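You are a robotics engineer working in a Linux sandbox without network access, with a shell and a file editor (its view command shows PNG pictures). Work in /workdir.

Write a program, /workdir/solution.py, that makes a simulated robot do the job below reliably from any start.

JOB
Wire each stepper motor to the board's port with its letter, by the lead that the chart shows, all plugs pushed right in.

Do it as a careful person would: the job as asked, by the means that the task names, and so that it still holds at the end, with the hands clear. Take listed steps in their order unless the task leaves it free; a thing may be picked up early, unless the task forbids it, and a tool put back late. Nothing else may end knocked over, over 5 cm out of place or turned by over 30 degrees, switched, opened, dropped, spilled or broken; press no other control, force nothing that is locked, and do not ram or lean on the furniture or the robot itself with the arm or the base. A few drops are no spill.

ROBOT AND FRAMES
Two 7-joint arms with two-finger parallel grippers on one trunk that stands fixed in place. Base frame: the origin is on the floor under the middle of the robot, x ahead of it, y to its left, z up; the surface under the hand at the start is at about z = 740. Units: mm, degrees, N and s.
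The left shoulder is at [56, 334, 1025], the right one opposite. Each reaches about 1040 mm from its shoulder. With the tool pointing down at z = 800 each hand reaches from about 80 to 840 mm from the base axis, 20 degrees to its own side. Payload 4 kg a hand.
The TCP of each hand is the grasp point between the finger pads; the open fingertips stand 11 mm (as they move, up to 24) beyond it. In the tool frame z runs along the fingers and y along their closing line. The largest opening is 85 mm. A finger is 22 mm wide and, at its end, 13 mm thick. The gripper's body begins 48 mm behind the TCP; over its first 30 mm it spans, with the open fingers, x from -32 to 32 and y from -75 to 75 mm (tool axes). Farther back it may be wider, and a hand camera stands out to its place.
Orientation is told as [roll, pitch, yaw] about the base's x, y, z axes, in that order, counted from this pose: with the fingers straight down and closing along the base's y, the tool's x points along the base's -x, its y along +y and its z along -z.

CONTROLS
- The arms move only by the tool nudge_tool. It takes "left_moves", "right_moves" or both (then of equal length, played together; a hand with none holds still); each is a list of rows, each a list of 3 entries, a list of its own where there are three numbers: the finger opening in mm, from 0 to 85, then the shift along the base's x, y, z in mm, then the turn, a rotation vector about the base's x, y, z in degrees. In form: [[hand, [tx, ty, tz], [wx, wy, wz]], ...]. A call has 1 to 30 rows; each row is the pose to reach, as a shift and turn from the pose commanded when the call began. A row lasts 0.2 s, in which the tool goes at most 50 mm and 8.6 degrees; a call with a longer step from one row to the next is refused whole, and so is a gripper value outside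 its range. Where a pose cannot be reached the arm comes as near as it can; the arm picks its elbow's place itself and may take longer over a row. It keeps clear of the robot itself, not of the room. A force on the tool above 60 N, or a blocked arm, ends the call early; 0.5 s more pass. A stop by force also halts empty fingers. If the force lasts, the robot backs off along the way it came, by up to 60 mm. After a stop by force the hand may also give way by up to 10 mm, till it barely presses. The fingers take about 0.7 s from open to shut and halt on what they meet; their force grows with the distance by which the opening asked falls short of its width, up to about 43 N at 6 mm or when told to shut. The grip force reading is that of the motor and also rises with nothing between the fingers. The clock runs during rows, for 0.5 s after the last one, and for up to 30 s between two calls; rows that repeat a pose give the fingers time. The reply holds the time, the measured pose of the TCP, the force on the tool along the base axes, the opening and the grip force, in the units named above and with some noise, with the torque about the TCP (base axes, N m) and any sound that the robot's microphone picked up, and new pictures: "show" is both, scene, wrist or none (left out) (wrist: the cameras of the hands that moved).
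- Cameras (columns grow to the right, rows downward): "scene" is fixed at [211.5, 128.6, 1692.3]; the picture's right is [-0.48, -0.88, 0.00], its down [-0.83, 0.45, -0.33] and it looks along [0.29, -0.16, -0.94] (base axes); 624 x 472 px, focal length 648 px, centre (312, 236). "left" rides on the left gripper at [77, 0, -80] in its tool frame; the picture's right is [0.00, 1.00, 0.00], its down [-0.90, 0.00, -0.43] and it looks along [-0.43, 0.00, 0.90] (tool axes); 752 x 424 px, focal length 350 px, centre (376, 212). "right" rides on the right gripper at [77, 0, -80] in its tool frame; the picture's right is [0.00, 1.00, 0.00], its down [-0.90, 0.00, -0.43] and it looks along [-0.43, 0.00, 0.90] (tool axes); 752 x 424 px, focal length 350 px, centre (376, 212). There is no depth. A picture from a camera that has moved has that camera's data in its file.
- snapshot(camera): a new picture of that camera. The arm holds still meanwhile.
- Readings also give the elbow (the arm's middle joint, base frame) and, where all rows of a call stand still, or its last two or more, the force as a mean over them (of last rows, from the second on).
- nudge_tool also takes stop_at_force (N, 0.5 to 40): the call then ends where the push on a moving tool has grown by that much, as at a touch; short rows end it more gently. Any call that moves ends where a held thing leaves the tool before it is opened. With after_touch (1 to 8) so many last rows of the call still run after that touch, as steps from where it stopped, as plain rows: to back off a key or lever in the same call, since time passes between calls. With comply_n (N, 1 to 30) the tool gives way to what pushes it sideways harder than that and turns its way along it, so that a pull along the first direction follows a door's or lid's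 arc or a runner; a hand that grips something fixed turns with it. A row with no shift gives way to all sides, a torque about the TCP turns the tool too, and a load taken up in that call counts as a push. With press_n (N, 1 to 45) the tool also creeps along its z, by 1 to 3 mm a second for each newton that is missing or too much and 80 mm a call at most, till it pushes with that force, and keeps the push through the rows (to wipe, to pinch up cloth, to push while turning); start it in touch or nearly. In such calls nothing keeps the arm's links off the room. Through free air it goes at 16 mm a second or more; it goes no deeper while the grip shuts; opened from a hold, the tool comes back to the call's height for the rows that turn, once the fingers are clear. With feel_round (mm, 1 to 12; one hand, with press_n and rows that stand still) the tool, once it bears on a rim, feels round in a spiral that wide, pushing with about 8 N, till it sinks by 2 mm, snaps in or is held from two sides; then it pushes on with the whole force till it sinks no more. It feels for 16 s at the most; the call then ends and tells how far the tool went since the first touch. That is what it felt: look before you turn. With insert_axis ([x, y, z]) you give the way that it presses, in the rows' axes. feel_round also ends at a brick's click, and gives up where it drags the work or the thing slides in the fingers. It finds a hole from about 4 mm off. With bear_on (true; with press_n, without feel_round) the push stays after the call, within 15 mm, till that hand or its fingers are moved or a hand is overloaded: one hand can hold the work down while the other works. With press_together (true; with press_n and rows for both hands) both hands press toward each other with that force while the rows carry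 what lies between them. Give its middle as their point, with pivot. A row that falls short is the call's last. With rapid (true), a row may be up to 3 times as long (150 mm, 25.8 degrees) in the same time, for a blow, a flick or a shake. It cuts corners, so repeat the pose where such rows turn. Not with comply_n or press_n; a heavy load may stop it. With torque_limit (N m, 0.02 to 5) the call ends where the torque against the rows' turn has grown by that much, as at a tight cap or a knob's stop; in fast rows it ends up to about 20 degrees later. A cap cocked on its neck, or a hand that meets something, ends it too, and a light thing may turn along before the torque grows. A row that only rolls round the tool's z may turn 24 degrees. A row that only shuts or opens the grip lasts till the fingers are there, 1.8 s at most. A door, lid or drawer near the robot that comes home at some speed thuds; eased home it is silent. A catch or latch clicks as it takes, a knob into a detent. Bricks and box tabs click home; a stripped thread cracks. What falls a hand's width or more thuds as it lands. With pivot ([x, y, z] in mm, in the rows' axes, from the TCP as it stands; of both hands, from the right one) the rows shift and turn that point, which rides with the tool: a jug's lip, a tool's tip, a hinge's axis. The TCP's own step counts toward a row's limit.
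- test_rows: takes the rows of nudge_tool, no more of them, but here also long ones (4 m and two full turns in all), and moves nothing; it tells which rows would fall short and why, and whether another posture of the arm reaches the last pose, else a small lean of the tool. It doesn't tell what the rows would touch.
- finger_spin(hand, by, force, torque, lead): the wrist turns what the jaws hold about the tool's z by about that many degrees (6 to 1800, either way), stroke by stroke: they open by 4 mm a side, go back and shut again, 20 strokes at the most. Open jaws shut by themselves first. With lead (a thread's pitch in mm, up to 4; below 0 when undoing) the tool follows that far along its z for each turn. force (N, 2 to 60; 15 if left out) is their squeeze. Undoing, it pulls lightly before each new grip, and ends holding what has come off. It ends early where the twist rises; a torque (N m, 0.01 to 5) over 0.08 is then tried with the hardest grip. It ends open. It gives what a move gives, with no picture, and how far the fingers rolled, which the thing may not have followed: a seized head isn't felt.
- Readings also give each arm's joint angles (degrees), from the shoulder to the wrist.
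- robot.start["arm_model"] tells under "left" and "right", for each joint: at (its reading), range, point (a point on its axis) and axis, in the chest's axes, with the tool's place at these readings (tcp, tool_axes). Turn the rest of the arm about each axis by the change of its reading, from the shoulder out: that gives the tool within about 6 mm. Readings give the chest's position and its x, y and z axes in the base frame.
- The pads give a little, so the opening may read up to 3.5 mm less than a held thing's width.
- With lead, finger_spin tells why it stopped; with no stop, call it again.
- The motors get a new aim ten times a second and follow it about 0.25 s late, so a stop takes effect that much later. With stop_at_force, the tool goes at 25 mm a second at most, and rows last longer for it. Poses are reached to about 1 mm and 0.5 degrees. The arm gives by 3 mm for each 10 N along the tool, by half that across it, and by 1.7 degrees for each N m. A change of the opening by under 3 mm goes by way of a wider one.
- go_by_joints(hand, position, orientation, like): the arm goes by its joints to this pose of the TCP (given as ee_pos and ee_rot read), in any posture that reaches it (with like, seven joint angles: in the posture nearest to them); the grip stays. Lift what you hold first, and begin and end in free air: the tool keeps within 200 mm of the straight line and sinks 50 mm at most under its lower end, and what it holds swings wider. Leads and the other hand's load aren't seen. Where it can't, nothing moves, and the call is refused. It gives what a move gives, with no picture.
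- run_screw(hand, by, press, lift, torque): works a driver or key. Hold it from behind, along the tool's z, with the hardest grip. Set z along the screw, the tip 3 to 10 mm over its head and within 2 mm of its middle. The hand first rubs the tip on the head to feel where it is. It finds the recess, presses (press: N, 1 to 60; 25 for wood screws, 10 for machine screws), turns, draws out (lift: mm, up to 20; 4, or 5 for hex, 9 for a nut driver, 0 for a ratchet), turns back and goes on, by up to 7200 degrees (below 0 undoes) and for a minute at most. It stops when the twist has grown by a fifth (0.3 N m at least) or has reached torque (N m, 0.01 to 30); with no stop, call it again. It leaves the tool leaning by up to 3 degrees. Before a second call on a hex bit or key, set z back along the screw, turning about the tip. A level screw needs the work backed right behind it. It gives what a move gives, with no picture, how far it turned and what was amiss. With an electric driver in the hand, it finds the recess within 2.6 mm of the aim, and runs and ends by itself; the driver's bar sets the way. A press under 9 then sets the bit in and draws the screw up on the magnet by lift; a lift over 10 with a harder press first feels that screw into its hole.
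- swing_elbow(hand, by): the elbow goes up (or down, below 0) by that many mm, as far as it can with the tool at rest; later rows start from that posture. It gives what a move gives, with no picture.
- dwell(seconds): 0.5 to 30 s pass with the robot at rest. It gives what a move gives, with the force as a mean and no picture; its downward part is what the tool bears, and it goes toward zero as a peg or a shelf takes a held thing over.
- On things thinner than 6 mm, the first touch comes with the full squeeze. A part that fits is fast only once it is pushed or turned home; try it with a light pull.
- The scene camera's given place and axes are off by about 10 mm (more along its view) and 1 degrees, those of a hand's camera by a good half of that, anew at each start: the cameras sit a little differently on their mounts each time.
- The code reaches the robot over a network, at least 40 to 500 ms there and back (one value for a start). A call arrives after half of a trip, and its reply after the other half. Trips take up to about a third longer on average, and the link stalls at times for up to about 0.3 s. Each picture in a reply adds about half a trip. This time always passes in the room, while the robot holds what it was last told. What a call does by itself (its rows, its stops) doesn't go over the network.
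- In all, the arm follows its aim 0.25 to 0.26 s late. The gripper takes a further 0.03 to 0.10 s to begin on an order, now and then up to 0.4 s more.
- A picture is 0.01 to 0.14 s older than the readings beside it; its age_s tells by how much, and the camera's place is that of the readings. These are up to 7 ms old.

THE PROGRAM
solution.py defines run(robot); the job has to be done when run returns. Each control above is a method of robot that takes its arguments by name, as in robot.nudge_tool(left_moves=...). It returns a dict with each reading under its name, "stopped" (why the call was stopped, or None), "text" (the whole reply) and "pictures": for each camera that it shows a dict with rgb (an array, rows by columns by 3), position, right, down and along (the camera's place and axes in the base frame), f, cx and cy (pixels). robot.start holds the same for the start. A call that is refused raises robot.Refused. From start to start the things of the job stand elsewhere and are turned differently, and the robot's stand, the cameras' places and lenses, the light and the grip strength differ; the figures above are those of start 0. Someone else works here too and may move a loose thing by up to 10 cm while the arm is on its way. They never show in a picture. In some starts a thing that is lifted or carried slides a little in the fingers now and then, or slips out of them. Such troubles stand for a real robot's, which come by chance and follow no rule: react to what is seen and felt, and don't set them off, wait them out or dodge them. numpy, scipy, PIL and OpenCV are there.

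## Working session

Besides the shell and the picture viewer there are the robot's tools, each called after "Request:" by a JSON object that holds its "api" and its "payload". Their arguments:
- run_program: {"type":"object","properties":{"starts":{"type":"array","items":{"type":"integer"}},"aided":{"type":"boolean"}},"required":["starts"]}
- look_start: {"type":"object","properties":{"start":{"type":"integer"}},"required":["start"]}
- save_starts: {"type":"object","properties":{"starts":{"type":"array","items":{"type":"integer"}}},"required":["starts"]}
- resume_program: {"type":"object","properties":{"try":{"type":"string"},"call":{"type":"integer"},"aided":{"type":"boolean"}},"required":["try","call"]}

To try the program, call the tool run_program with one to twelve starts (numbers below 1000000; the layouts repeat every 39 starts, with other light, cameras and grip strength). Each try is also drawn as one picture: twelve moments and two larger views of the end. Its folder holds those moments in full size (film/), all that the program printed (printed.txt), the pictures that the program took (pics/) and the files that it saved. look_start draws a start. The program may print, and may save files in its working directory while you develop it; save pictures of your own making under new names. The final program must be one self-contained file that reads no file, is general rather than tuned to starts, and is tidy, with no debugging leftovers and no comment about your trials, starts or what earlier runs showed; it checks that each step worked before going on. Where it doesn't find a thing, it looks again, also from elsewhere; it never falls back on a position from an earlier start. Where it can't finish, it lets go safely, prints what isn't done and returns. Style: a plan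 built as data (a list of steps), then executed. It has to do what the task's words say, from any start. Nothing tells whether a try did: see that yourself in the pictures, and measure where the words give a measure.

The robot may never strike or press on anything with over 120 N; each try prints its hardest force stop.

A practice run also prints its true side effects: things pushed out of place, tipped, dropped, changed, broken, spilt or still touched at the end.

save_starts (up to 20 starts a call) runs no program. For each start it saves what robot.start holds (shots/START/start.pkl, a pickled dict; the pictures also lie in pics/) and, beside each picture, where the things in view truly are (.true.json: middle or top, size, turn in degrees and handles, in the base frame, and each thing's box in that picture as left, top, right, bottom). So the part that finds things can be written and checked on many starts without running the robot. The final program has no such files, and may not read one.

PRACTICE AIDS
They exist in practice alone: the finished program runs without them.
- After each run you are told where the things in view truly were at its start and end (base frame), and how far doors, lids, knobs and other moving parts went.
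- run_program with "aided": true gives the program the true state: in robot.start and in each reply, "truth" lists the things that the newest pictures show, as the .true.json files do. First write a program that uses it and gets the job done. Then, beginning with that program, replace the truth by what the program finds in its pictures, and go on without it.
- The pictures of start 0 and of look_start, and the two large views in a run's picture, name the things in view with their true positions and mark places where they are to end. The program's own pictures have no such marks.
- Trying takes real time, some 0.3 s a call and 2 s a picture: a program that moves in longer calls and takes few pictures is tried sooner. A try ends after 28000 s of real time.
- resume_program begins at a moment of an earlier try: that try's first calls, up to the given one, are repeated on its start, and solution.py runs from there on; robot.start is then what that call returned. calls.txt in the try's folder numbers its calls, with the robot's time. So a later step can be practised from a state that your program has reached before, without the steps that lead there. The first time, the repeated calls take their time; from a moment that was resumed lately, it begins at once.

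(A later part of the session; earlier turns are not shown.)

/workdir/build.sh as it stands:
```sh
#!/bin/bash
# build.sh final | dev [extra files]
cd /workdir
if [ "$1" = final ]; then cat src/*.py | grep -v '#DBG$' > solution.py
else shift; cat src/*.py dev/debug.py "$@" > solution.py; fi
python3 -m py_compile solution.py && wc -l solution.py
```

```bash
cd /workdir && cat src/i_steps.py src/j_plan.py
```

```text
# ---------------------------------------------------------------- the steps

OVERVIEW = ((0, -140, 340), 90, 0)
RIG_VIEWS = (((0, -115, 250), 140, 0), ((-150, -110, 190), 90, 12), ((-50, -105, 250), 35, 0), ((140, -120, 190), 90, 15))
CHART_VIEWS = (((0, -70, 260), 90, 24), ((-70, -50, 270), 90, 22), ((70, -90, 230), 90, 30))
LEAD_VIEWS = (((-120, -205, 340), 90, -3), ((0, -275, 300), 90, 8), ((130, -205, 340), 90, -3))
SAFE_Z = 125.0


@dataclass
class Job:
    arm: Arm
    rig_pictures: list = field(default_factory=list)
    wiring: dict = field(default_factory=dict)      # socket: colour
    scene: Scene = None                             # None once anything may have been moved
    grip: Pose = None                               # of what the fingers hold, in the tool frame
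    failures: Counter = field(default_factory=Counter)
    moves: Counter = field(default_factory=Counter)

    def partner(self, socket):
        return next(s for s, colour in self.wiring.items() if colour == self.wiring[socket] and s != socket)

    def plug_for(self, socket):
        """The plug that is in a socket or is to go there: a lead's left plug goes into its left socket."""
        plugs = self.scene.of(self.wiring[socket])
        fitting = [p for p in plugs if p.socket == socket] or [p for p in plugs if p.socket is None and len(plugs) == 2]
        side = np.sign(socket - self.partner(socket))
        return max(fitting, key=lambda plug: side * plug.pose((20, 0, 0))[0], default=None)


def park_left_hand(job):
    job.arm.park_other_hand()


def find_rig(job):
    """Finds the rig roughly in the first pictures, then fits it and the camera's mounting from several sides."""
    arm, sight = job.arm, job.arm.sight
    sight.rig, sight.mount = Sight().rig, np.zeros(6)
    pictures = [Picture(arm.robot.start["pictures"][name], sight) for name in ("left", "right")]
    score, rig = spot_rig(pictures, (600, 0), 950, 8.0, np.arange(-180, 0, 3.0))
    if score < 0.25:
        raise Setback("the rig is not in view")
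    sight.rig = sight.rig @ rig
    overview = arm.viewpoint(*OVERVIEW)
    arm.take_posture(overview)
    pictures = [arm.look([overview], opening=85)]
    sight.rig = sight.rig @ spot_rig(pictures, (0, 0), 330, 3.0, np.arange(-5, 5.1, 1))[1]
    agreements = calibrate(sight, pictures)
    for view in RIG_VIEWS:
        if agreements[-1] < 0.5:
            break
        pictures.append(arm.look([arm.viewpoint(*view)]))
        agreements = calibrate(sight, pictures)
    trace("calibrated", np.round(agreements, 2), sight.rig.p.round(2), round(heading(sight.rig.R[:, 0]), 2), sight.mount.round(2))  #DBG
    if min(agreements) < 0.5:
        raise Setback("the rig's shape does not fit the pictures")
    job.rig_pictures = pictures


def read_wiring(job):
    """Reads the chart and the letters on the motors and ports: which colour goes into which socket."""
    pictures = []
    for view in CHART_VIEWS:
        pictures.append(job.arm.look([job.arm.viewpoint(*view)], opening=85))
        colours, labels = read_chart(pictures), [read(job.rig_pictures + pictures) for read in (read_motors, read_ports)]
        if colours and all(labels):
            job.wiring = {sockets[letter]: colours[letter] for letter in LETTERS for sockets in labels}
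            return
    raise Setback("the chart or a label cannot be read")


def rise(arm):
    """The way straight up to where the hand passes over everything."""
    return [arm.pose.shifted((0, 0, max(0.0, SAFE_Z - arm.pose.p[2])))]


def survey(job):
    """The leads as they lie now, seen from three places."""
    if job.scene is None:
        arm = job.arm
        views = [arm.viewpoint(*view) for view in LEAD_VIEWS][::1 if arm.pose.p[0] < 0 else -1]
        pictures = [arm.look(rise(arm) + views[:1], opening=85)] + [arm.look([view]) for view in views[1:]]
        job.scene = Scene(pictures, [plug for colour in COLOURS for plug in find_plugs(pictures, colour)])
        debug_scene(job)  #DBG
    return job.scene


def first_in_reach(job, options, skip=0):
    """The first grasp, with its way, that the arm can follow from here; after failures a later one."""
    options = list(itertools.islice(options, 8))
    for grasp, way in options[skip:] + options[:skip]:
        if job.arm.can_follow([grasp.above(HOVER + 60), grasp.pose] + way):
            return grasp, way
        trace("NOTE out of reach", debug_tool(grasp.pose))  #DBG
    raise Setback("the arm cannot reach the lead")


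def look_closer(job, grasp):
    """Hovers over the grasp and sets it right by a close picture; the lead has to lie where it was seen."""
    arm, plug, scene, job.scene = job.arm, grasp.plug, job.scene, None
    picture = arm.look([grasp.above(HOVER + 60), grasp.above(HOVER)], opening=grasp.opening)
    if grasp.along:
        across = np.arange(-4, 4.1, 0.5)[:, None] * unit(grasp.pose.R[:, 1] * (1, 1, 0))
        stretch = plug.cable[int(grasp.along / TRACE_STEP):][:4]
        shown = evidence([picture], [picture.masks[plug.colour]], across[:, None] + densely(stretch), 0.0).mean(1)
        trace("closer cable", plug.colour, shown.round(1))  #DBG
        if shown.max() < 0.3:
            raise Setback(f"the {plug.colour} lead is no longer where it lay")
        grasp.pose = grasp.pose.shifted(np.average(across, 0, shown ** 2))
        return
    level, likeness = search_plug([picture], plug.colour, plug.pose.p[None], 4.0)
    pose, agreements = fit_pose(scene.pictures + [picture], PLUGS[plug.colour], plug.pose, (2, 2, 2, 4, 4, 4))
    trace("closer", plug.colour, round(likeness, 2), np.round(level.gap(plug.pose), 1), np.round(agreements, 2), debug_pose(pose))  #DBG
    if likeness < 0.85 or agreements[-1] < 0.35:
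        raise Setback(f"the {plug.colour} plug is no longer where it lay")
    if plug.roll < 10 and pose.p[2] < 8.0 and abs(pose.R[2, 0]) < 0.1:
        pose = flat_pose(*pose.p[:2], PLUG_HALF[2], heading(pose.R[:, 0]))
    grasp.pose, plug.pose = grasp.pose.shifted((pose.p - plug.pose.p) * (1, 1, 0)), pose


def take(job, grasp, widths):
    """Looks, goes down feeling for anything in the way, and shuts the fingers on something that wide."""
    arm = job.arm
    trace("grasp", grasp.plug.colour, debug_tool(grasp.pose), grasp.opening, grasp.along, round(grasp.cost, 2))  #DBG
    look_closer(job, grasp)
    arm.go([grasp.above(24)], step=20)
    arm.move([grasp.above(-1.5 if grasp.along else 0)], step=5, stop_at_force=6)
    if arm.pose.gap(grasp.pose)[0] > 4.5:
        raise Setback("the fingers met something on the way down")
    arm.move([arm.pose], opening=0, settle=2)
    if not widths[0] < arm.width < widths[1]:
        raise Setback(f"the fingers shut to {arm.width} mm")
    job.grip = Pose((0, 0, finger_reach(15))) if grasp.along else held_pose(grasp.plug, arm.pose)


def carry(job, way, step=25.0, **options):
    """A move with something in the fingers, which has to stay there."""
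    width = job.arm.width
    arrived = job.arm.move(way, step=step, **options)
    if job.arm.width < 0.6 * width - 0.5:
        job.grip = None
        raise Setback("the lead slipped out of the fingers")
    if not arrived or job.arm.pose.gap(way[-1])[0] > 8:
        raise Setback(f"the arm stopped on its way ({job.arm.reading['stopped']})")


def check_grip(job, colour):
    """Fits the held plug in the newest picture, since it may have slid in the fingers."""
    arm = job.arm
    picture = Picture(arm.reading["pictures"]["right"], arm.sight, 15.0, True)
    pose, agreements = fit_pose([picture], HELD_PLUGS[colour], arm.pose @ job.grip, (0.7, 0.05, 0.5, 2, 2, 0.1), 12, True)
    grip = arm.pose.inverse() @ pose
    trace("in hand", debug_pose(job.grip.inverse() @ grip), np.round(agreements, 2), grip.p.round(1))  #DBG
    if agreements[0] > 0.4:
        job.grip = grip


def push_home(job):
    """Pushes the held plug into the socket before it till it snaps; where it bears on the rim, feels for the slot."""
    arm = job.arm

    def depth():
        return arm.pose(job.grip.p)[1]

    def is_in():
        return arm.heard("snap") or depth() > SEATED_Y - 1.5

    arm.sounds.clear()
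    trace("lined up", debug_pose(arm.pose @ job.grip))  #DBG
    arm.move([arm.pose.shifted((0, 40, 0))], step=3, stop_at_force=22)
    trace("pushed", debug_pose(arm.pose @ job.grip), arm.sounds)  #DBG
    if not is_in():
        arm.move([arm.pose], settle=2, press_n=20, feel_round=4, insert_axis=arm.sight.rig.R[:, 1].tolist())
        trace("felt", debug_pose(arm.pose @ job.grip), arm.sounds)  #DBG
    if not is_in():
        arm.move([arm.pose.shifted((0, STAND_OFF_Y - depth(), 0))], step=10)
        raise Setback("the plug did not go in")


def let_go(job, opening):
    """Opens the fingers a little and draws them off along their length."""
    arm, job.grip = job.arm, None
    arm.move([arm.pose], opening=opening, settle=1)
    arm.move([arm.pose.nudged((0, 0, -50, 0, 0, 0))], step=20)


def lay_free(job, socket):
    """Moves a plug that cannot be taken as it lies to where it can, flat on the bench."""
    scene, plug = survey(job), job.plug_for(socket)
    job.moves[socket] += 1
    grasp, way = first_in_reach(job, moves_to_free(job.arm, scene, plug), job.failures[socket])
    trace("move", debug_tool(way[-1]))  #DBG
    take(job, grasp, (1.0, 9.0) if grasp.along else (11.0, 21.0))
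    carry(job, way[:-1] + [way[-1].shifted(12 * UP)])
    job.arm.move(way[-1:], step=5, stop_at_force=5)
    let_go(job, grasp.opening)


def connect(job, socket):
    """Picks up the socket's plug and pushes it right in."""
    arm, scene, plug = job.arm, survey(job), job.plug_for(socket)
    if plug is None:
        job.scene = None
        raise Setback(f"a {job.wiring[socket]} plug is not in view")
    if not is_ready(arm, scene, plug, socket):
        raise Outdated
    was_in = plug.socket == socket
    grasp, _ = first_in_reach(job, grasps_for_socket(arm, scene, plug, socket))
    take(job, grasp, (13.9, 17.0))
    if not was_in:
        carry(job, way_to_socket(arm.pose, job.grip, socket), settle=2, show=True)
        check_grip(job, plug.colour)
        for y in (-28.0, -23.0):
            carry(job, [before_socket(socket, job.grip, y)], step=10)
    push_home(job)
    let_go(job, 24)


def recover(job):
    """After a setback: lays down what the fingers hold, away from the rig, and lifts the hand clear."""
    arm = job.arm
    if job.grip is not None:
        _, y, z = arm.pose(job.grip.p)
        out = arm.pose.shifted((0, min(0, -100 - y), 0))
        arm.move([out, out.shifted((0, 0, min(0, 24 - z)))], step=20)
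        arm.move([arm.pose.shifted((0, 0, 7.0 - arm.pose(job.grip.p)[2]))], step=5, stop_at_force=4)
    if arm.pose.p[2] < SAFE_Z - 10:
        let_go(job, max(24, arm.opening))


def clear_hand(job):
    arm = job.arm
    arm.go(rise(arm) + [arm.viewpoint(*OVERVIEW)], opening=85)


# ---------------------------------------------------------------- the plan

MOST_FAILURES = 6
MOST_MOVES = 6


@dataclass
class Step:
    action: object
    arguments: tuple = ()


def open_sockets(job):
    return [socket for socket in job.wiring if not any(plug.is_home and plug.socket == socket
                                                       for plug in survey(job).of(job.wiring[socket]))]


def wiring_plan(job):
    """The steps that are left, from the leads as they lie.

    A lead that lies on others or near the rig goes early, and one that only others are in the way of goes late.
    Its port's plug goes first only where that does not shove the lead off the work area.
    """
    arm, scene, left = job.arm, survey(job), open_sockets(job)
    sockets = [s for s in left if job.failures[s] < MOST_FAILURES and job.moves[s] < MOST_MOVES]
    colours = {job.wiring[socket] for socket in sockets}
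    ready = {s for s in sockets if is_ready(arm, scene, job.plug_for(s), s)}

    def turn_in_lead(socket):
        far_end = SOCKET_X[socket] + 275 * np.sign(job.partner(socket) - socket)
        shoves = job.partner(socket) in left and abs(far_end) > 300
        return (job.failures[socket] + job.moves[socket]) // 3, shoves, socket not in ready, socket not in MOTORS

    def turn_of_lead(colour):
        mine = sorted((s for s in sockets if job.wiring[s] == colour), key=turn_in_lead)
        waits = mine[0] not in ready and is_ready(arm, scene.without_loose_leads(colour), job.plug_for(mine[0]), mine[0])
        covers = sum(lies_under(scene.pictures, scene.of(colour), scene.of(other)) for other in colours - {colour})
        distance = -max([plug.pose.p[1] for plug in scene.of(colour)], default=-300)
        return turn_in_lead(mine[0])[0], waits, len(mine), distance > 60, covers, distance

    turns = {colour: turn_of_lead(colour) for colour in colours}
    trace("turns", {c: np.round(t).astype(int).tolist() for c, t in turns.items()}, ready)  #DBG
    sockets.sort(key=lambda s: (turns[job.wiring[s]], job.wiring[s], turn_in_lead(s)))
    plan = [Step(connect, (socket,)) for socket in sockets]
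    if sockets and sockets[0] not in ready and job.plug_for(sockets[0]) is not None:
        plan.insert(0, Step(lay_free, (sockets[0],)))
    return plan


def execute(job, plan):
    """Carries out the steps in their order, up to the first that fails; whether all worked."""
    for step in plan:
        trace("STEP", step.action.__name__, step.arguments)  #DBG
        try:
            step.action(job, *step.arguments)
        except Outdated:
            return False
        except (Setback, job.arm.robot.Refused) as setback:
            print(f"{step.action.__name__}{list(step.arguments) or ''}: {setback}")
            trace("SETBACK", setback)  #DBG
            job.failures.update(step.arguments)
            recover(job)
            return False
    return True


def run(robot):
    job = Job(Arm(robot))
    if not execute(job, [Step(park_left_hand), Step(find_rig), Step(read_wiring)]):
        return
    for _ in range(24):
        plan = wiring_plan(job)
        if not plan:
            break
        execute(job, plan)
    print("left:", open_sockets(job), dict(job.moves))
    execute(job, [Step(clear_hand)])
```

```bash
cd /workdir && cat src/d_fit.py src/e_leads.py src/f_read.py; cat lib.py t4.py mont.py
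```

```text
# ---------------------------------------------------------------- fitting shapes to the edges in pictures

def expected_edges(picture, model, pose, margin):
    """The model's edge points that the picture should show: points, pixels, normals and the step in colour."""
    view = pose.inverse() @ picture.pose
    pixels = picture.project(model.points, view)
    keep = picture.inside(pixels, margin) & (view.local(model.points)[:, 2] > 30)
    keep[keep] = model.cast(view.p, model.points[keep] - view.p)[0] > 0.997
    points, pixels, owners = model.points[keep], pixels[keep], model.owners[keep]
    along = picture.project(points + model.tangents[keep], view) - pixels
    normals = along[:, ::-1] * (1, -1) / np.maximum(np.linalg.norm(along, axis=1, keepdims=True), 1e-6)
    shades, faces = [], []
    for offset in (-0.8, 0.8, -2.0, 2.0):
        _, box, axis = model.cast(view.p, picture.rays(pixels + offset * normals, view))
        light = np.where(abs(pose.R[2, axis]) > 0.7, 1.0, 0.55)
        shades.append(np.where(box[:, None] >= 0, model.shade[box] * light[:, None], 0.8 * np.array(SHADES["bench"])))
        faces.append(np.where(box >= 0, box * 3 + axis, -1))
    steps = shades[1] - shades[0]
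    keep = (faces[0] == faces[2]) & (faces[1] == faces[3]) & ((faces[0] // 3 == owners) | (faces[1] // 3 == owners))
    keep &= np.linalg.norm(steps, axis=1) > 55
    return points[keep], pixels[keep], normals[keep], steps[keep]


def step_strength(change, steps):
    """How well changes of colour (point, place, channel) agree with each point's expected step."""
    agree = np.einsum("nkc,nc->nk", change, steps / np.linalg.norm(steps, axis=1, keepdims=True))
    return agree - 0.5 * np.sqrt(np.maximum(np.square(change).sum(-1) - agree ** 2, 0))


def match_edges(picture, model, pose, reach, search=0, in_hand=False):
    """Finds the model's edges within `reach` pixels, after the best common shift of up to `search` pixels.

    Returns the model's points, the edges' normals, the pixels found, and how many were looked for.
    """
    points, pixels, normals, steps = expected_edges(picture, model, pose, reach + 4)
    if not in_hand:
        free = np.min([sample(picture.open_view, pixels + k * normals) for k in (-reach, 0, reach)], 0) > 0.5
        points, pixels, normals, steps = points[free], pixels[free], normals[free], steps[free]
    if len(points) == 0:
        return points, normals, pixels, 0
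    if search:
        shifts = np.array(list(itertools.product(np.arange(-search, search + 0.1, 1.5), repeat=2)))
        some = slice(None, None, len(points) // 400 + 1)
        at, across = pixels[some, None] + shifts, 1.5 * normals[some, None]
        change = sample(picture.rgb, at + across) - sample(picture.rgb, at - across)
        pixels = pixels + shifts[np.clip(step_strength(change, steps[some]), -10, 50).sum(0).argmax()]
    offsets = np.arange(-reach - 1.0, reach + 1.01, 0.5)
    line = pixels[:, None] + offsets[:, None] * normals[:, None]
    profile = sum(sample(picture.rgb, line + s * normals[:, None, ::-1] * (1, -1)) for s in (-1, 0, 1)) / 3
    slope = step_strength(profile[:, 2:] - profile[:, :-2], steps)
    peaks = (slope[:, 1:-1] >= slope[:, :-2]) & (slope[:, 1:-1] > slope[:, 2:])
    nearness = np.exp(-0.5 * (offsets[2:-2] / (1.2 * reach)) ** 2)
    best, row = (slope[:, 1:-1] * peaks * nearness).argmax(1), np.arange(len(points))
    a, b, c = slope[row, best], slope[row, best + 1], slope[row, best + 2]
    shift = offsets[best + 2] + 0.25 * (a - c) / np.minimum(a - 2 * b + c, -1e-6)
    good = peaks[row, best] & (b > np.maximum(0.05 * np.linalg.norm(steps, axis=1), 4.0))
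    return points[good], normals[good], (pixels + shift[:, None] * normals)[good], len(points)


def edge_errors(picture, pose, match):
    points, normals, found, _ = match
    return ((picture.project(pose(points)) - found) * normals).sum(1)


def agreement(picture, pose, match):
    """The share of the edges looked for that lie where the pose puts them."""
    return float(np.sum(abs(edge_errors(picture, pose, match)) < 1.0)) / max(match[3], 12)


def solve(errors, start, prior):
    """Robust least squares on pixel errors, with a Gaussian prior given as its scaled residuals."""
    def residuals(x):
        e = errors(x)
        return np.r_[0.7 * np.sign(e) * np.sqrt(np.log1p((e / 0.7) ** 2)), prior(x)]
    return least_squares(residuals, start, diff_step=None, max_nfev=15).x


def fit_pose(pictures, model, pose, spread, search=0, in_hand=False):
    """Refines a thing's pose, trusted to `spread` along and about its own axes; also each picture's agreement."""
    x, spread = np.zeros(6), np.asarray(spread, float)
    for reach in (3, 2, 2):
        matches = [match_edges(p, model, pose.nudged(x), reach, search, in_hand) for p in pictures]
        x = solve(lambda x: np.concatenate([edge_errors(p, pose.nudged(x), m) for p, m in zip(pictures, matches)]),
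                  x, lambda x: x / spread)
        search = 0
    return pose.nudged(x), [agreement(p, pose.nudged(x), m) for p, m in zip(pictures, matches)]


def spot_rig(pictures, centre, extent, cell, yaws):
    """Rough pose of the rig in the pictures' frame, from its plan view of wood, orange and circuit board."""
    xs, ys = (np.arange(c - extent, c + extent, cell) for c in centre)
    grid = np.stack(np.meshgrid(xs, ys, [22.0], indexing="ij"), -1)[:, :, 0]
    seen = sum(sample(np.dstack([p.masks[k] for k in ("wood", "orange", "circuit")]), p.project(grid)) for p in pictures)
    seen = np.sqrt(cv2.GaussianBlur(seen, (0, 0), 1.0))
    half = int(290 / cell)
    span = np.arange(-half, half + 1) * cell
    around = np.stack(np.meshgrid(span, span, [0.0], indexing="ij"), -1)[:, :, 0]
    best = (-1.0, None)
    for yaw in yaws:
        x, y, _ = np.moveaxis(flat_pose(0, 0, 0, yaw).local(around), -1, 0)
        plank = (abs(x) < 240) & (y > -4) & (y < 98)
        circuit = (abs(x) < 81) & (y > 10) & (y < 92)
        mounts = (abs(abs(abs(x) - 160) - 35) < 26) & (y > 5) & (y < 58)
        plan = np.dstack([plank & ~circuit & ~mounts, mounts, circuit]).astype(np.float32)
        margin = (abs(x) < 270) & (y > -35) & (y < 130)
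        plan -= margin[..., None] * plan.sum((0, 1)) / margin.sum()
        match = cv2.matchTemplate(seen, plan, cv2.TM_CCORR) / np.square(plan).sum()
        i, j = np.unravel_index(match.argmax(), match.shape)
        if match[i, j] > best[0]:
            best = (float(match[i, j]), flat_pose(xs[i + half], ys[j + half], 0, yaw))
    return best


def calibrate(sight, pictures):
    """Fits the rig's pose and the camera's mounting to the pictures, of which the last is new; their agreements."""
    for reach, search in ((5, 21), (5, 0), (3, 0), (2, 0)):
        rig = sight.rig
        matches = [match_edges(p, RIG, Pose(), reach, search if p is pictures[-1] else 0) for p in pictures]

        def errors(x):
            sight.rig, sight.mount = rig @ flat_pose(x[0], x[1], 0, x[2]), x[3:]
            return np.concatenate([edge_errors(p, Pose(), m) for p, m in zip(pictures, matches)]) / (reach / 2)

        errors(solve(errors, np.r_[0, 0, 0, sight.mount], lambda x: x[3:] / (5, 5, 7, 0.6, 0.6, 0.6)))
    return [agreement(p, Pose(), m) for p, m in zip(pictures, matches)]


# ---------------------------------------------------------------- finding the leads

TRACE_STEP = 8.0


@dataclass
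class Plug:
    colour: str
    pose: Pose
    score: float
    cable: np.ndarray = None    # points along its half of the lead, from the boot on

    @property
    def yaw(self):
        """Its heading, counted so that turning it to 90 never takes the wrist past its stop."""
        return wrap(heading(self.pose.R[:, 0]) - 90) + 90

    @property
    def roll(self):
        """0 where it lies flat, 90 where it lies on its side."""
        return float(np.degrees(np.arctan2(abs(self.pose.R[2, 1]), abs(self.pose.R[2, 2]))))

    @property
    def socket(self):
        """The socket that it is in, right in or not."""
        x, y, z = self.pose.p
        index = int(np.argmin(abs(np.array(SOCKET_X) - x)))
        is_in = abs(x - SOCKET_X[index]) < 5 and abs(z - SOCKET_Z) < 6 and -24 < y < -6 and abs(self.yaw - 90) < 20
        return index if is_in else None

    @property
    def is_home(self):
        return self.socket is not None and self.pose.p[1] > SEATED_Y - 2.0

    def body_points(self):
        return self.pose(list(itertools.product(np.linspace(-10, 18, 8), (-5.5, 0, 5.5), (-4.5, 4.5))))


def plug_seeds(picture, colour):
    """Pixels where a patch of the colour, over the work area, is too wide to be a cable."""
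    mask = cv2.morphologyEx(picture.masks[colour].astype(np.uint8), cv2.MORPH_CLOSE, np.ones((3, 3), np.uint8))
    width = cv2.GaussianBlur(cv2.distanceTransform(mask, cv2.DIST_L2, 5), (0, 0), 1.5)
    rows, columns = np.nonzero((width >= cv2.dilate(width, np.ones((9, 9), np.uint8))) & (width > 1.5))
    pixels = np.stack([columns, rows], 1).astype(float)
    places = picture.on_level(pixels, 10.0)
    half_width = width[rows, columns] * picture.pose.local(places)[:, 2] / picture.f
    keep = (half_width > 3.2) & (half_width < 20) & (abs(places[:, 0]) < 420) & (places[:, 1] < 90) & (places[:, 1] > -330)
    return pixels[keep][np.argsort(-half_width[keep])][:8]


def plug_likeness(pictures, colour, places, yaws):
    """How much the pictures look like a level plug at each place (rows) with each yaw (columns)."""
    parts = ((colour, 1.0, list(itertools.product((-9, -4.5, 0, 4.5, 9), (-4.5, 0, 4.5), (6,))) + [(-7, 0, -3), (7, 0, -3)]),
             (colour, -0.6, list(itertools.product((-8, 0, 8), (-13, 13), (0,))) + [(18, -4, 0), (18, 4, 0)]),
             ("white", 0.4, list(itertools.product((15.5, 18), (-1.5, 1.5), (2,)))),
             ("black", 0.4, [(-15.5, 0, 1.5), (-18, 0, 1.5)]))
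    turns = np.array([turn((0, 0, yaw)) for yaw in yaws])
    score = 0.0
    for name, weight, points in parts:
        spots = places[:, None, None] + np.einsum("aij,nj->ani", turns, np.array(points, float))
        score = score + weight * evidence(pictures, [p.masks[name] for p in pictures], spots, 0.3).mean(-1)
    return score


def search_plug(pictures, colour, centres, radius):
    """The likeliest level pose of a plug near any of some places, and its likeness."""
    for step, yaws in ((radius / 2, np.arange(0, 360, 15.0)), (1.0, np.arange(-12, 12.1, 4.0))):
        if step == 1.0:
            yaws, offsets = yaws + yaw, itertools.product(np.arange(-3, 3.1), np.arange(-3, 3.1), (-4, -2, 0, 2, 4))
        else:
            offsets = itertools.product(step * np.arange(-2, 3), step * np.arange(-2, 3), (0,))
        places = (centres[:, None] + np.array(list(offsets))).reshape(-1, 3)
        places = np.unique(np.maximum(places, (-np.inf, -np.inf, PLUG_HALF[2])), axis=0)
        score = plug_likeness(pictures, colour, places, yaws) - 0.002 * places[:, 2:]
        i, j = np.unravel_index(score.argmax(), score.shape)
        centres, yaw = places[i:i + 1], yaws[j]
    return flat_pose(*centres[0], yaw), float(score[i, j])


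def fit_plug(pictures, colour, level):
    """A plug's pose from a rough level one, as it lies flat or on its side, and each picture's agreement."""
    fits = [fit_pose(pictures, PLUGS[colour], level.nudged((0, 0, 0, roll, 0, 0)), (3, 3, 3, 5, 5, 5)) for roll in (0, 90)]
    return fits[1] if np.mean(fits[1][1]) > np.mean(fits[0][1]) + 0.03 else fits[0]


def find_plugs(pictures, colour):
    """The plugs of one colour, two at the most."""
    found = []
    for picture in pictures:
        for pixel in plug_seeds(picture, colour):
            if any(s > 1.2 and np.linalg.norm(picture.project(p.p) - pixel) < 12 for p, s in found):
                continue
            centres = np.array([picture.on_level(pixel, z) for z in (6.5, 13, 20, 27, 34, SOCKET_Z, 47, 56)])
            found.append(search_plug(pictures, colour, centres, 5.0))
    plugs = []
    for level, score in sorted(found, key=lambda f: -f[1]):
        if score > 0.85 and len(plugs) < 2 and all(np.linalg.norm(level.p - p.pose.p) > 16 for p in plugs):
            plugs.append(Plug(colour, fit_plug(pictures, colour, level)[0], score))
    for plug in plugs:
        plug.cable = trace_cable(pictures, plug, CABLE_LENGTH / len(plugs))
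    return plugs


def trace_cable(pictures, plug, length):
    """Follows a cable in space from a plug's boot, by a beam search over smooth curves."""
    layers = [cv2.GaussianBlur(p.masks[plug.colour], (0, 0), 1.6) for p in pictures]
    paths, scores = plug.pose([(BOOT_END, 0, 0)])[None], np.zeros(1)
    back = -plug.pose.R[:, 0]
    angles = np.array([[np.arctan2(back[1], back[0]), np.arcsin(back[2])]])
    bends = np.radians(list(itertools.product((-22, -14, -8, -3, 0, 3, 8, 14, 22), (-8, 0, 8))))
    for _ in range(int(np.ceil(length / TRACE_STEP))):
        parent = np.repeat(np.arange(len(paths)), len(bends))
        bend = np.tile(bends, (len(paths), 1))
        yaw, pitch = (angles[parent] + bend).T
        last = paths[parent, -1]
        pitch = np.maximum(pitch, np.arcsin(np.clip((CABLE_RADIUS - last[:, 2]) / TRACE_STEP, -1, 1)))
        ahead = last + TRACE_STEP * np.stack([np.cos(yaw) * np.cos(pitch), np.sin(yaw) * np.cos(pitch), np.sin(pitch)], 1)
        seen = evidence(pictures, layers, np.stack([ahead, (ahead + last) / 2]), 0.3).mean(0)
        score = scores[parent] + seen - 1.2 * bend[:, 0] ** 2 - 2.5 * bend[:, 1] ** 2 - 0.003 * ahead[:, 2]
        order = np.argsort(-score)
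        cells = np.round(np.c_[ahead / (1.5, 1.5, 2.5), yaw / 0.12][order]).astype(int)
        order = order[np.sort(np.unique(cells, axis=0, return_index=True)[1])[:150]]
        paths = np.concatenate([paths[parent[order]], ahead[order, None]], 1)
        scores, angles = score[order], np.stack([yaw, pitch], 1)[order]
    return paths[0]


def densely(points, count=4):
    at = np.arange((len(points) - 1) * count + 1) / count
    return np.stack([np.interp(at, np.arange(len(points)), points[:, k]) for k in range(3)], 1)


def lead_points(plugs):
    """Points, each good for a cable's radius, that fill the given plugs and their cables."""
    return np.concatenate([np.zeros((0, 3))] + [part for p in plugs for part in (densely(p.cable), p.body_points())])


def lies_under(pictures, lower, upper):
    """Whether the lead with the plugs `lower` passes under the one with the plugs `upper` more than over it."""
    votes = 0.0
    for a, b in itertools.product(lower, upper):
        mine, other = (densely(np.r_[p.pose([(15, 0, 0), (0, 0, 0)]), p.cable], 6) for p in (a, b))
        gaps = np.linalg.norm(mine[:, None, :2] - other[None, :, :2], axis=2)
        spots = mine[gaps.min(1) < 1.5]
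        if len(spots):
            shown = [evidence(pictures, [p.masks[q.colour] for p in pictures], spots, 0.0).mean() for q in (a, b)]
            votes += shown[1] - shown[0]
    return votes > 0.15


# ---------------------------------------------------------------- reading the labels and the chart

LETTERS = "XYZE"
STROKES = {
    "X": (((-1, -1), (1, 1)), ((-1, 1), (1, -1))),
    "Y": (((-1, 1), (0, -0.15), (1, 1)), ((0, -0.15), (0, -1))),
    "Z": (((-0.9, 1), (0.9, 1), (-0.9, -1), (0.9, -1)),),
    "E": (((0.85, 1), (-0.8, 1), (-0.8, -1), (0.85, -1)), ((-0.8, 0), (0.75, 0))),
}
LEGEND_Z = 76.0
CHART_SLOPE = 58.0


@lru_cache
def letter_template(letter):
    """The letter, dark on light and 24 pixels high."""
    image = np.full((31, 29), 255, np.uint8)
    for stroke in STROKES[letter]:
        cv2.polylines(image, [np.round(np.array(stroke) * (8.5, -10.5) + (14, 15)).astype(np.int32)], False, 0, 3)
    return cv2.GaussianBlur(image.astype(np.float32), (0, 0), 1.8)


def letter_scores(pictures, centre, right, up, height):
    """How like each letter the print at a place is, as a mean that favours the pictures that show it large."""
    total, weight = np.zeros(len(LETTERS)), 1e-3
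    across, down = np.meshgrid(np.arange(-18, 19) * height / 24, np.arange(-19, 20) * height / 24)
    points = np.asarray(centre, float) + across[..., None] * right - down[..., None] * up
    for picture in pictures:
        pixels = picture.project(points)
        facing = (picture.pose.p - centre) @ np.cross(right, up) > 0
        if facing and sample(picture.open_view, pixels).min() > 0.5:
            patch = sample(picture.rgb, pixels).mean(-1)
            size = cv2.contourArea(pixels[[0, 0, -1, -1], [0, -1, -1, 0]].astype(np.float32))
            total += size * np.array([cv2.matchTemplate(patch, letter_template(c), cv2.TM_CCOEFF_NORMED).max() for c in LETTERS])
            weight += size
    return total / weight


def assign_letters(places, scores):
    """Which place bears which letter, given each place's scores; None unless the reading is plain."""
    scores = np.array(scores)
    orders = sorted(itertools.permutations(range(len(LETTERS))), key=lambda o: -scores[range(len(o)), o].sum())
    best, second = (scores[range(len(order)), order] for order in orders[:2])
    trace("   letters", orders[0], best.round(2), round(best.sum() - second.sum(), 2))  #DBG
    if best.min() < 0.4 or best.sum() - second.sum() < 0.1:
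        return None
    return {LETTERS[k]: place for k, place in zip(orders[0], places)}


def read_motors(pictures):
    """The socket of each letter's motor, from the labels on the motors' fronts."""
    right = np.array([1.0, 0, 0])
    return assign_letters(MOTORS, [letter_scores(pictures, (SOCKET_X[k], 11.9, 58), right, UP, 11.5) for k in MOTORS])


def read_ports(pictures):
    """The socket of each letter's port, from the labels on top of the ports."""
    right, up = np.eye(3)[:2]
    return assign_letters(PORTS, [letter_scores(pictures, (SOCKET_X[k], 8.2, 48.9), right, up, 9.2) for k in PORTS])


def find_swatch(picture, colour):
    """The legend's square of a colour: the lowest such square on the chart behind the rig."""
    _, _, stats, centres = cv2.connectedComponentsWithStats(picture.masks[colour].astype(np.uint8))
    squares = []
    for (_, _, wide, high, area), pixel in zip(stats[1:], centres[1:]):
        place = picture.on_level(pixel, LEGEND_Z)
        side = np.sqrt(area) * picture.pose.local(place)[2] / picture.f
        if 110 < place[1] < 330 and 12 < side < 22 and area > 0.6 * max(wide, high) ** 2:
            squares.append(place)
    return min(squares, key=lambda place: place[1], default=None)


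def read_chart(pictures):
    """The colour of each letter's lead, from the letter that follows each swatch in the chart's legend."""
    readings = {colour: [np.zeros(len(LETTERS))] for colour in COLOURS}
    for picture in pictures:
        swatches = {c: place for c in COLOURS if (place := find_swatch(picture, c)) is not None}
        if len(swatches) < 2:
            continue
        right = unit(max(swatches.values(), key=lambda s: s[0]) - min(swatches.values(), key=lambda s: s[0]))
        up = turn(CHART_SLOPE * right) @ np.cross(UP, right)
        for colour, place in swatches.items():
            readings[colour].append(letter_scores([picture], place + 17 * right, right, up, 10.4))
    return assign_letters(COLOURS, [max(readings[colour], key=max) for colour in COLOURS])


import glob,pickle,json,time
for f in sorted(glob.glob('/workdir/src/*.py')): exec(compile(open(f).read(),f,'exec'))
exec(open('/workdir/dev/debug.py').read()); trace=print
def start_data(i): return pickle.load(open(f'/workdir/shots/{i}/start.pkl','rb'))
def truth(i):
    T={}
    for c in ['scene','left','right']:
        for t in json.load(open(f'/workdir/shots/{i}/pics/000_{c}.true.json'))['things']:
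            T[(t['name'],tuple(t.get('centre',t.get('top',()))))]=t
    return list(T.values())
def load_data(path):
    c=json.load(open(path.replace('.png','.json'))); c['rgb']=cv2.imread(path)[:,:,::-1].copy(); return c
def load_pic(path,sight,opening=None,holding=False): return Picture(load_data(path),sight,opening,holding)
def bgr(p): return np.clip(p.rgb[:,:,::-1],0,255).astype(np.uint8).copy()
def eul(P): return Rotation.from_matrix(P.R).as_euler('xyz',degrees=True).round(1)
def draw(p,plugs,s=2):
    im=cv2.resize(bgr(p),None,fx=s,fy=s); im=(im*(0.6+0.4*cv2.resize(p.open_view,None,fx=s,fy=s))[...,None]).astype(np.uint8)
    I=lambda q:tuple(np.round((q+.5)*s-.5).astype(int).tolist())
    for pl in plugs:
        for q in expected_edges(p,PLUGS[pl.colour],pl.pose,1)[1]: cv2.circle(im,I(q),0,(255,0,255),-1)
        if pl.cable is not None:
            for q,w in zip(p.project(pl.cable),pl.cable): cv2.circle(im,I(q),1+int(w[2]/10),(255,255,255),1)
    return im

def load_run(d):
    log=pickle.load(open(d+'/log.pkl','rb')); S=Sight(Pose(*log[-1]['rig']),np.array(log[-1]['mount']))
    fs=[f for f in sorted(glob.glob(d+'/pics/*right.png')) if not f.endswith('000_right.png')]
    return S,[load_pic(f,S,l['opening'] if l['opening']>5 else 15,l['opening']<=5) for f,l in zip(fs,log)],fs
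from lib import *
import sys
class FakeRobot:
    def __init__(s): s.start=start_data(0)
W={0:'blue',1:'red',2:'red',3:'green',4:'blue',5:'yellow',6:'yellow',7:'green'}
def job_at(d,k):
  S,P,fs=load_run(d)
  arm=Arm(FakeRobot()); arm.sight=S; job=Job(arm)
  V=P[k:k+3]
  job.scene=Scene(V,[p for c in COLOURS for p in find_plugs(V,c)]); job.wiring=W
  return job
if __name__=='__main__':
  job=job_at(sys.argv[1],int(sys.argv[2])); arm=job.arm; t=time.time()
  print([(s.action.__name__,s.arguments) for s in wiring_plan(job)],time.time()-t)
  for s in open_sockets(job):
      p=job.plug_for(s); g=next(grasps_for_socket(arm,job.scene,p,s),None); t=time.time()
      print(s,p.colour,debug_pose(p.pose),g and (debug_tool(g[0].pose),g[0].opening,round(g[0].cost,2)))
      if not g: list(itertools.islice(moves_to_free(arm,job.scene,p),4)); print(time.time()-t)
  from mont import mont
  mont([draw(p,job.scene.plugs) for p in job.scene.pictures[1:2]],'v/a.png',1,1)
import sys, cv2, numpy as np
def mont(files, out, cols=3, scale=1.0, labels=None):
    ims=[cv2.imread(f) if isinstance(f,str) else f for f in files]
    ims=[cv2.resize(i,None,fx=scale,fy=scale,interpolation=cv2.INTER_AREA if scale<1 else cv2.INTER_CUBIC) if scale!=1 else i.copy() for i in ims]
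    h=max(i.shape[0] for i in ims); w=max(i.shape[1] for i in ims)
    rows=(len(ims)+cols-1)//cols
    M=np.zeros((rows*h,cols*w,3),np.uint8)
    for k,i in enumerate(ims):
        if labels: cv2.putText(i,str(labels[k]),(4,16),0,0.55,(255,0,255),2)
        M[(k//cols)*h:(k//cols)*h+i.shape[0],(k%cols)*w:(k%cols)*w+i.shape[1]]=i
    cv2.imwrite(out,M)
def crop(f,x0,y0,x1,y1,s,grid=10,gain=1.0):
    im=cv2.imread(f) if isinstance(f,str) else f
    c=cv2.resize(im[y0:y1,x0:x1],None,fx=s,fy=s,interpolation=cv2.INTER_CUBIC)
    c=np.clip(c*gain,0,255).astype(np.uint8)
    if grid:
        for x in range((x0+grid-1)//grid*grid,x1,grid):
            X=int((x-x0+.5)*s); cv2.line(c,(X,0),(X,8),(0,255,255),1)
            if x%(2*grid)==0: cv2.putText(c,str(x),(X-12,20),0,0.4,(0,255,255),1)
        for y in range((y0+grid-1)//grid*grid,y1,grid):
            Y=int((y-y0+.5)*s); cv2.line(c,(0,Y),(8,Y),(0,255,255),1)
            if y%(2*grid)==0: cv2.putText(c,str(y),(10,Y+4),0,0.4,(0,255,255),1)
    return c
```

```bash
cd /workdir && ./build.sh dev && ls runs
```

```text
1352 solution.py
002_start1
004_start0
005_start0
006_start0
007_start0
008_start1
008_start14
008_start18
008_start28
009_start0
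009_start1
009_start14
009_start28
```

Request:
{"api": "run_program", "payload": {"starts": [18,6,12,9,14,28], "aided": true}}

```text
start 18: the program crashed; ended at 460 s after 193 calls; force stops 0; side effects: none; picture: runs/010_start18/film.png
truly, at the start (base frame, mm): green motor lead middle [526.0, -106.0, 746.0]; green plug middle [399.0, 24.0, 747.0], turned -135.0 degrees; green plug middle [655.0, -235.0, 746.0], turned 43.0 degrees; red motor lead middle [392.0, -1.0, 743.0]; red plug middle [280.0, 143.0, 746.0], turned 43.0 degrees; red plug middle [478.0, -160.0, 746.0], turned -157.0 degrees; yellow motor lead middle [549.0, -111.0, 747.0]; yellow plug middle [454.0, 46.0, 747.0], turned -45.0 degrees; yellow plug middle [651.0, -262.0, 748.0], turned -50.0 degrees; blue motor lead middle [478.0, -43.0, 745.0]; blue plug middle [391.0, 116.0, 746.0], turned 26.0 degrees; blue plug middle [593.0, -183.0, 751.0], turned -133.0 degrees; printed robot hand middle [818.0, -272.0, 818.0], turned -45.0 degrees; wiring chart middle [759.0, 212.0, 873.0], turned -46.0 degrees
truly, at the end (base frame, mm): green motor lead middle [569.0, -61.0, 764.0]; green plug middle [553.0, 55.0, 780.0], turned 134.0 degrees; green plug middle [704.0, -95.0, 780.0], turned 135.0 degrees; red motor lead middle [440.0, -5.0, 757.0]; red plug middle [400.0, 85.0, 748.0], turned -5.0 degrees; red plug middle [528.0, 81.0, 780.0], turned -44.0 degrees; yellow motor lead middle [426.0, -89.0, 746.0]; yellow plug middle [302.0, 38.0, 748.0], turned 150.0 degrees; yellow plug middle [587.0, -172.0, 747.0], turned 1.0 degrees; blue motor lead middle [446.0, 46.0, 762.0]; blue plug middle [429.0, 178.0, 780.0], turned -38.0 degrees; blue plug middle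 [579.0, 30.0, 780.0], turned -45.0 degrees; wiring chart middle [759.0, 212.0, 873.0], turned -46.0 degrees
lay_free[1]: the arm cannot reach the lead
lay_free[1]: the arm cannot reach the lead
connect[5]: the arm fell short of its aim
Traceback (most recent call last):
  File "solution.py", line 1306, in run
    plan = wiring_plan(job)
  File "solution.py", line 1258, in wiring_plan
    arm, scene, left = job.arm, survey(job), open_sockets(job)
                                ~~~~~~^^^^^
  File "solution.py", line 1081, in survey
    pictures = [arm.look(rise(arm) + views[:1], opening=85)] + [arm.look([view]) for view in views[1:]]
                ~~~~~~~~^^^^^^^^^^^^^^^^^^^^^^^^^^^^^^^^^^^
  File "solution.py", line 759, in look
    self.go(way, settle=2, show=True, **options)
    ~~~~~~~^^^^^^^^^^^^^^^^^^^^^^^^^^^^^^^^^^^^^
  File "solution.py", line 755, in go
    raise Setback("the arm fell short of its aim")
<run_path>.Setback: the arm fell short of its aim

start 6: the program ran to its end; ended at 393 s after 161 calls; force stops 0; side effects: none; picture: runs/010_start6/film.png
truly, at the start (base frame, mm): green motor lead middle [401.0, -76.0, 743.0]; green plug middle [282.0, 63.0, 746.0], turned 40.0 degrees; green plug middle [518.0, -215.0, 746.0], turned -140.0 degrees; red motor lead middle [478.0, 62.0, 743.0]; red plug middle [333.0, 173.0, 746.0], turned 53.0 degrees; red plug middle [624.0, -48.0, 746.0], turned -127.0 degrees; yellow motor lead middle [676.0, -71.0, 743.0]; yellow plug middle [542.0, 51.0, 746.0], turned 40.0 degrees; yellow plug middle [831.0, -165.0, 746.0], turned -114.0 degrees; blue motor lead middle [554.0, -54.0, 743.0]; blue plug middle [395.0, 37.0, 746.0], turned 61.0 degrees; blue plug middle [713.0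, -143.0, 746.0], turned -120.0 degrees; wiring chart middle [755.0, 209.0, 873.0], turned -43.0 degrees
truly, at the end (base frame, mm): green motor lead middle [574.0, -79.0, 764.0]; green plug middle [553.0, 55.0, 780.0], turned -45.0 degrees; green plug middle [704.0, -95.0, 780.0], turned -45.0 degrees; red motor lead middle [429.0, 46.0, 762.0]; red plug middle [477.0, 131.0, 780.0], turned -46.0 degrees; red plug middle [528.0, 81.0, 780.0], turned -45.0 degrees; yellow motor lead middle [576.0, -98.0, 764.0]; yellow plug middle [604.0, 4.0, 781.0], turned -46.0 degrees; yellow plug middle [655.0, -47.0, 780.0], turned -40.0 degrees; blue motor lead middle [443.0, 48.0, 768.0]; blue plug middle [428.0, 180.0, 780.0], turned -45.0 degrees; blue plug middle [576.0, 30.0, 782.0], turned -50.0 degrees; wiring chart middle [755.0, 209.0, 873.0], turned -43.0 degrees
truly, parts that move: little finger link turns from 0 (shut) to 95 (open) degrees: 85 at the start, 85 to 85 on the way, 85 at the end; little finger tip turns from 0 (shut) to 95 (open) degrees: 85 at the start, 85 to 85 on the way, 85 at the end
lay_free[5]: the arm cannot reach the lead
lay_free[5]: the arm cannot reach the lead
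left: [] {6: 1, 5: 3, 4: 1}

start 12: the program ran to its end; ended at 326 s after 136 calls; force stops 0; side effects: none; picture: runs/010_start12/film.png
truly, at the start (base frame, mm): green motor lead middle [477.0, -11.0, 743.0]; green plug middle [342.0, 111.0, 746.0], turned 48.0 degrees; green plug middle [611.0, -135.0, 746.0], turned -132.0 degrees; red motor lead middle [482.0, 59.0, 743.0]; red plug middle [350.0, 184.0, 746.0], turned 47.0 degrees; red plug middle [616.0, -66.0, 746.0], turned -133.0 degrees; yellow motor lead middle [628.0, 55.0, 744.0]; yellow plug middle [535.0, 212.0, 747.0], turned 27.0 degrees; yellow plug middle [734.0, -93.0, 746.0], turned -142.0 degrees; blue motor lead middle [522.0, 162.0, 743.0]; blue plug middle [376.0, 269.0, 746.0], turned 49.0 degrees; blue plug middle [668.0, 55.0, 746.0], turned -133.0 degrees; wiring chart middle [746.0, 324.0, 873.0], turned -46.0 degrees
truly, at the end (base frame, mm): green motor lead middle [609.0, 26.0, 768.0]; green plug middle [589.0, 161.0, 780.0], turned -45.0 degrees; green plug middle [739.0, 11.0, 780.0], turned -45.0 degrees; red motor lead middle [467.0, 150.0, 762.0]; red plug middle [513.0, 237.0, 780.0], turned -45.0 degrees; red plug middle [563.0, 187.0, 780.0], turned -45.0 degrees; yellow motor lead middle [597.0, 19.0, 761.0]; yellow plug middle [640.0, 111.0, 780.0], turned -45.0 degrees; yellow plug middle [690.0, 60.0, 780.0], turned -45.0 degrees; blue motor lead middle [481.0, 157.0, 761.0]; blue plug middle [463.0, 287.0, 780.0], turned -45.0 degrees; blue plug middle [614.0, 136.0, 780.0], turned -45.0 degrees; wiring chart middle [746.0, 324.0, 873.0], turned -46.0 degrees
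truly, parts that move: little finger link turns from 0 (shut) to 95 (open) degrees: 85 at the start, 85 to 85 on the way, 85 at the end; little finger tip turns from 0 (shut) to 95 (open) degrees: 85 at the start, 85 to 85 on the way, 85 at the end
left: [] {4: 1}

start 9: the program ran to its end; ended at 376 s after 149 calls; force stops 0; side effects: none; picture: runs/010_start9/film.png
truly, at the start (base frame, mm): green motor lead middle [587.0, 32.0, 743.0]; green plug middle [427.0, 117.0, 751.0], turned 66.0 degrees; green plug middle [734.0, -76.0, 746.0], turned -132.0 degrees; red motor lead middle [480.0, 133.0, 744.0]; red plug middle [389.0, 290.0, 746.0], turned 27.0 degrees; red plug middle [579.0, -20.0, 746.0], turned -148.0 degrees; yellow motor lead middle [516.0, 24.0, 743.0]; yellow plug middle [401.0, 165.0, 746.0], turned 33.0 degrees; yellow plug middle [646.0, -104.0, 746.0], turned -131.0 degrees; blue motor lead middle [578.0, 108.0, 743.0]; blue plug middle [446.0, 232.0, 746.0], turned 43.0 degrees; blue plug middle [718.0, -9.0, 746.0], turned -130.0 degrees; wiring chart middle [781.0, 296.0, 873.0], turned -44.0 degrees
truly, at the end (base frame, mm): green motor lead middle [618.0, 25.0, 765.0]; green plug middle [589.0, 162.0, 780.0], turned -45.0 degrees; green plug middle [739.0, 11.0, 780.0], turned -46.0 degrees; red motor lead middle [467.0, 150.0, 762.0]; red plug middle [513.0, 237.0, 780.0], turned -45.0 degrees; red plug middle [563.0, 187.0, 780.0], turned -45.0 degrees; yellow motor lead middle [602.0, 14.0, 763.0]; yellow plug middle [640.0, 110.0, 780.0], turned -45.0 degrees; yellow plug middle [690.0, 60.0, 781.0], turned -45.0 degrees; blue motor lead middle [480.0, 156.0, 762.0]; blue plug middle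 [463.0, 287.0, 780.0], turned -45.0 degrees; blue plug middle [614.0, 136.0, 780.0], turned -45.0 degrees; wiring chart middle [781.0, 296.0, 873.0], turned -44.0 degrees
truly, parts that move: little finger link turns from 0 (shut) to 95 (open) degrees: 85 at the start, 85 to 85 on the way, 85 at the end; little finger tip turns from 0 (shut) to 95 (open) degrees: 85 at the start, 85 to 85 on the way, 85 at the end
left: [] {3: 1, 5: 1}

start 14: the program ran to its end; ended at 329 s after 133 calls; force stops 0; side effects: none; picture: runs/010_start14/film.png
truly, at the start (base frame, mm): green motor lead middle [315.0, -388.0, 743.0]; green plug middle [292.0, -207.0, 746.0], turned 7.0 degrees; green plug middle [336.0, -569.0, 746.0], turned -173.0 degrees; red motor lead middle [319.0, -265.0, 743.0]; red plug middle [301.0, -83.0, 746.0], turned 6.0 degrees; red plug middle [339.0, -446.0, 746.0], turned -174.0 degrees; yellow motor lead middle [367.0, -246.0, 743.0]; yellow plug middle [352.0, -64.0, 746.0], turned 4.0 degrees; yellow plug middle [380.0, -428.0, 746.0], turned -176.0 degrees; blue motor lead middle [426.0, -269.0, 743.0]; blue plug middle [414.0, -87.0, 746.0], turned 4.0 degrees; blue plug middle [440.0, -452.0, 746.0], turned -176.0 degrees; printed robot hand middle [436.0, -671.0, 818.0], turned -90.0 degrees; little finger link middle [380.0, -833.0, 795.0], turned to 85.0 degrees (shut 0.0, open 95.0); printed little finger middle [398.0, -833.0, 780.0], turned -90.0 degrees; wiring chart middle [723.0, -341.0, 873.0], turned -95.0 degrees
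truly, at the end (base frame, mm): green motor lead middle [400.0, -361.0, 760.0]; green plug middle [481.0, -252.0, 780.0], turned -90.0 degrees; green plug middle [480.0, -465.0, 778.0], turned -91.0 degrees; red motor lead middle [386.0, -174.0, 761.0]; red plug middle [480.0, -144.0, 778.0], turned -90.0 degrees; red plug middle [480.0, -216.0, 781.0], turned -90.0 degrees; yellow motor lead middle [385.0, -360.0, 761.0]; yellow plug middle [481.0, -324.0, 780.0], turned -90.0 degrees; yellow plug middle [481.0, -395.0, 780.0], turned -90.0 degrees; blue motor lead middle [401.0, -179.0, 760.0]; blue plug middle [480.0, -75.0, 780.0], turned -90.0 degrees; blue plug middle [481.0, -288.0, 780.0], turned -90.0 degrees; wiring chart middle [723.0, -341.0, 873.0], turned -95.0 degrees
truly, parts that move: little finger link turns from 0 (shut) to 95 (open) degrees: 85 at the start, 85 to 85 on the way, 85 at the end; little finger tip turns from 0 (shut) to 95 (open) degrees: 85 at the start, 85 to 85 on the way, 85 at the end
connect[5]: the fingers met something on the way down
left: [] {}

start 28: the program ran to its end; ended at 313 s after 124 calls; force stops 0; side effects: none; picture: runs/010_start28/film.png
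truly, at the start (base frame, mm): green motor lead middle [424.0, 65.0, 743.0]; green plug middle [288.0, 187.0, 746.0], turned 48.0 degrees; green plug middle [559.0, -58.0, 746.0], turned -132.0 degrees; red motor lead middle [441.0, 157.0, 743.0]; red plug middle [324.0, 290.0, 746.0], turned 56.0 degrees; red plug middle [491.0, -11.0, 751.0], turned -178.0 degrees; yellow motor lead middle [548.0, 5.0, 744.0]; yellow plug middle [387.0, 77.0, 747.0], turned 79.0 degrees; yellow plug middle [682.0, -116.0, 746.0], turned -140.0 degrees; blue motor lead middle [591.0, 67.0, 743.0]; blue plug middle [458.0, 191.0, 746.0], turned 47.0 degrees; blue plug middle [726.0, -56.0, 746.0], turned -132.0 degrees; printed robot hand middle [818.0, -131.0, 818.0], turned -45.0 degrees; wiring chart middle [731.0, 377.0, 873.0], turned -43.0 degrees
truly, at the end (base frame, mm): green motor lead middle [573.0, 62.0, 769.0]; green plug middle [553.0, 197.0, 780.0], turned -45.0 degrees; green plug middle [704.0, 46.0, 780.0], turned -45.0 degrees; red motor lead middle [431.0, 186.0, 762.0]; red plug middle [477.0, 273.0, 780.0], turned -45.0 degrees; red plug middle [528.0, 222.0, 780.0], turned -45.0 degrees; yellow motor lead middle [567.0, 49.0, 762.0]; yellow plug middle [604.0, 146.0, 780.0], turned -45.0 degrees; yellow plug middle [655.0, 96.0, 780.0], turned -45.0 degrees; blue motor lead middle [444.0, 192.0, 764.0]; blue plug middle [428.0, 322.0, 780.0], turned -45.0 degrees; blue plug middle [579.0, 171.0, 780.0], turned -45.0 degrees; wiring chart middle [731.0, 377.0, 873.0], turned -43.0 degrees
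truly, parts that move: little finger link turns from 0 (shut) to 95 (open) degrees: 85 at the start, 85 to 85 on the way, 85 at the end; little finger tip turns from 0 (shut) to 95 (open) degrees: 85 at the start, 85 to 85 on the way, 85 at the end
left: [] {}
```

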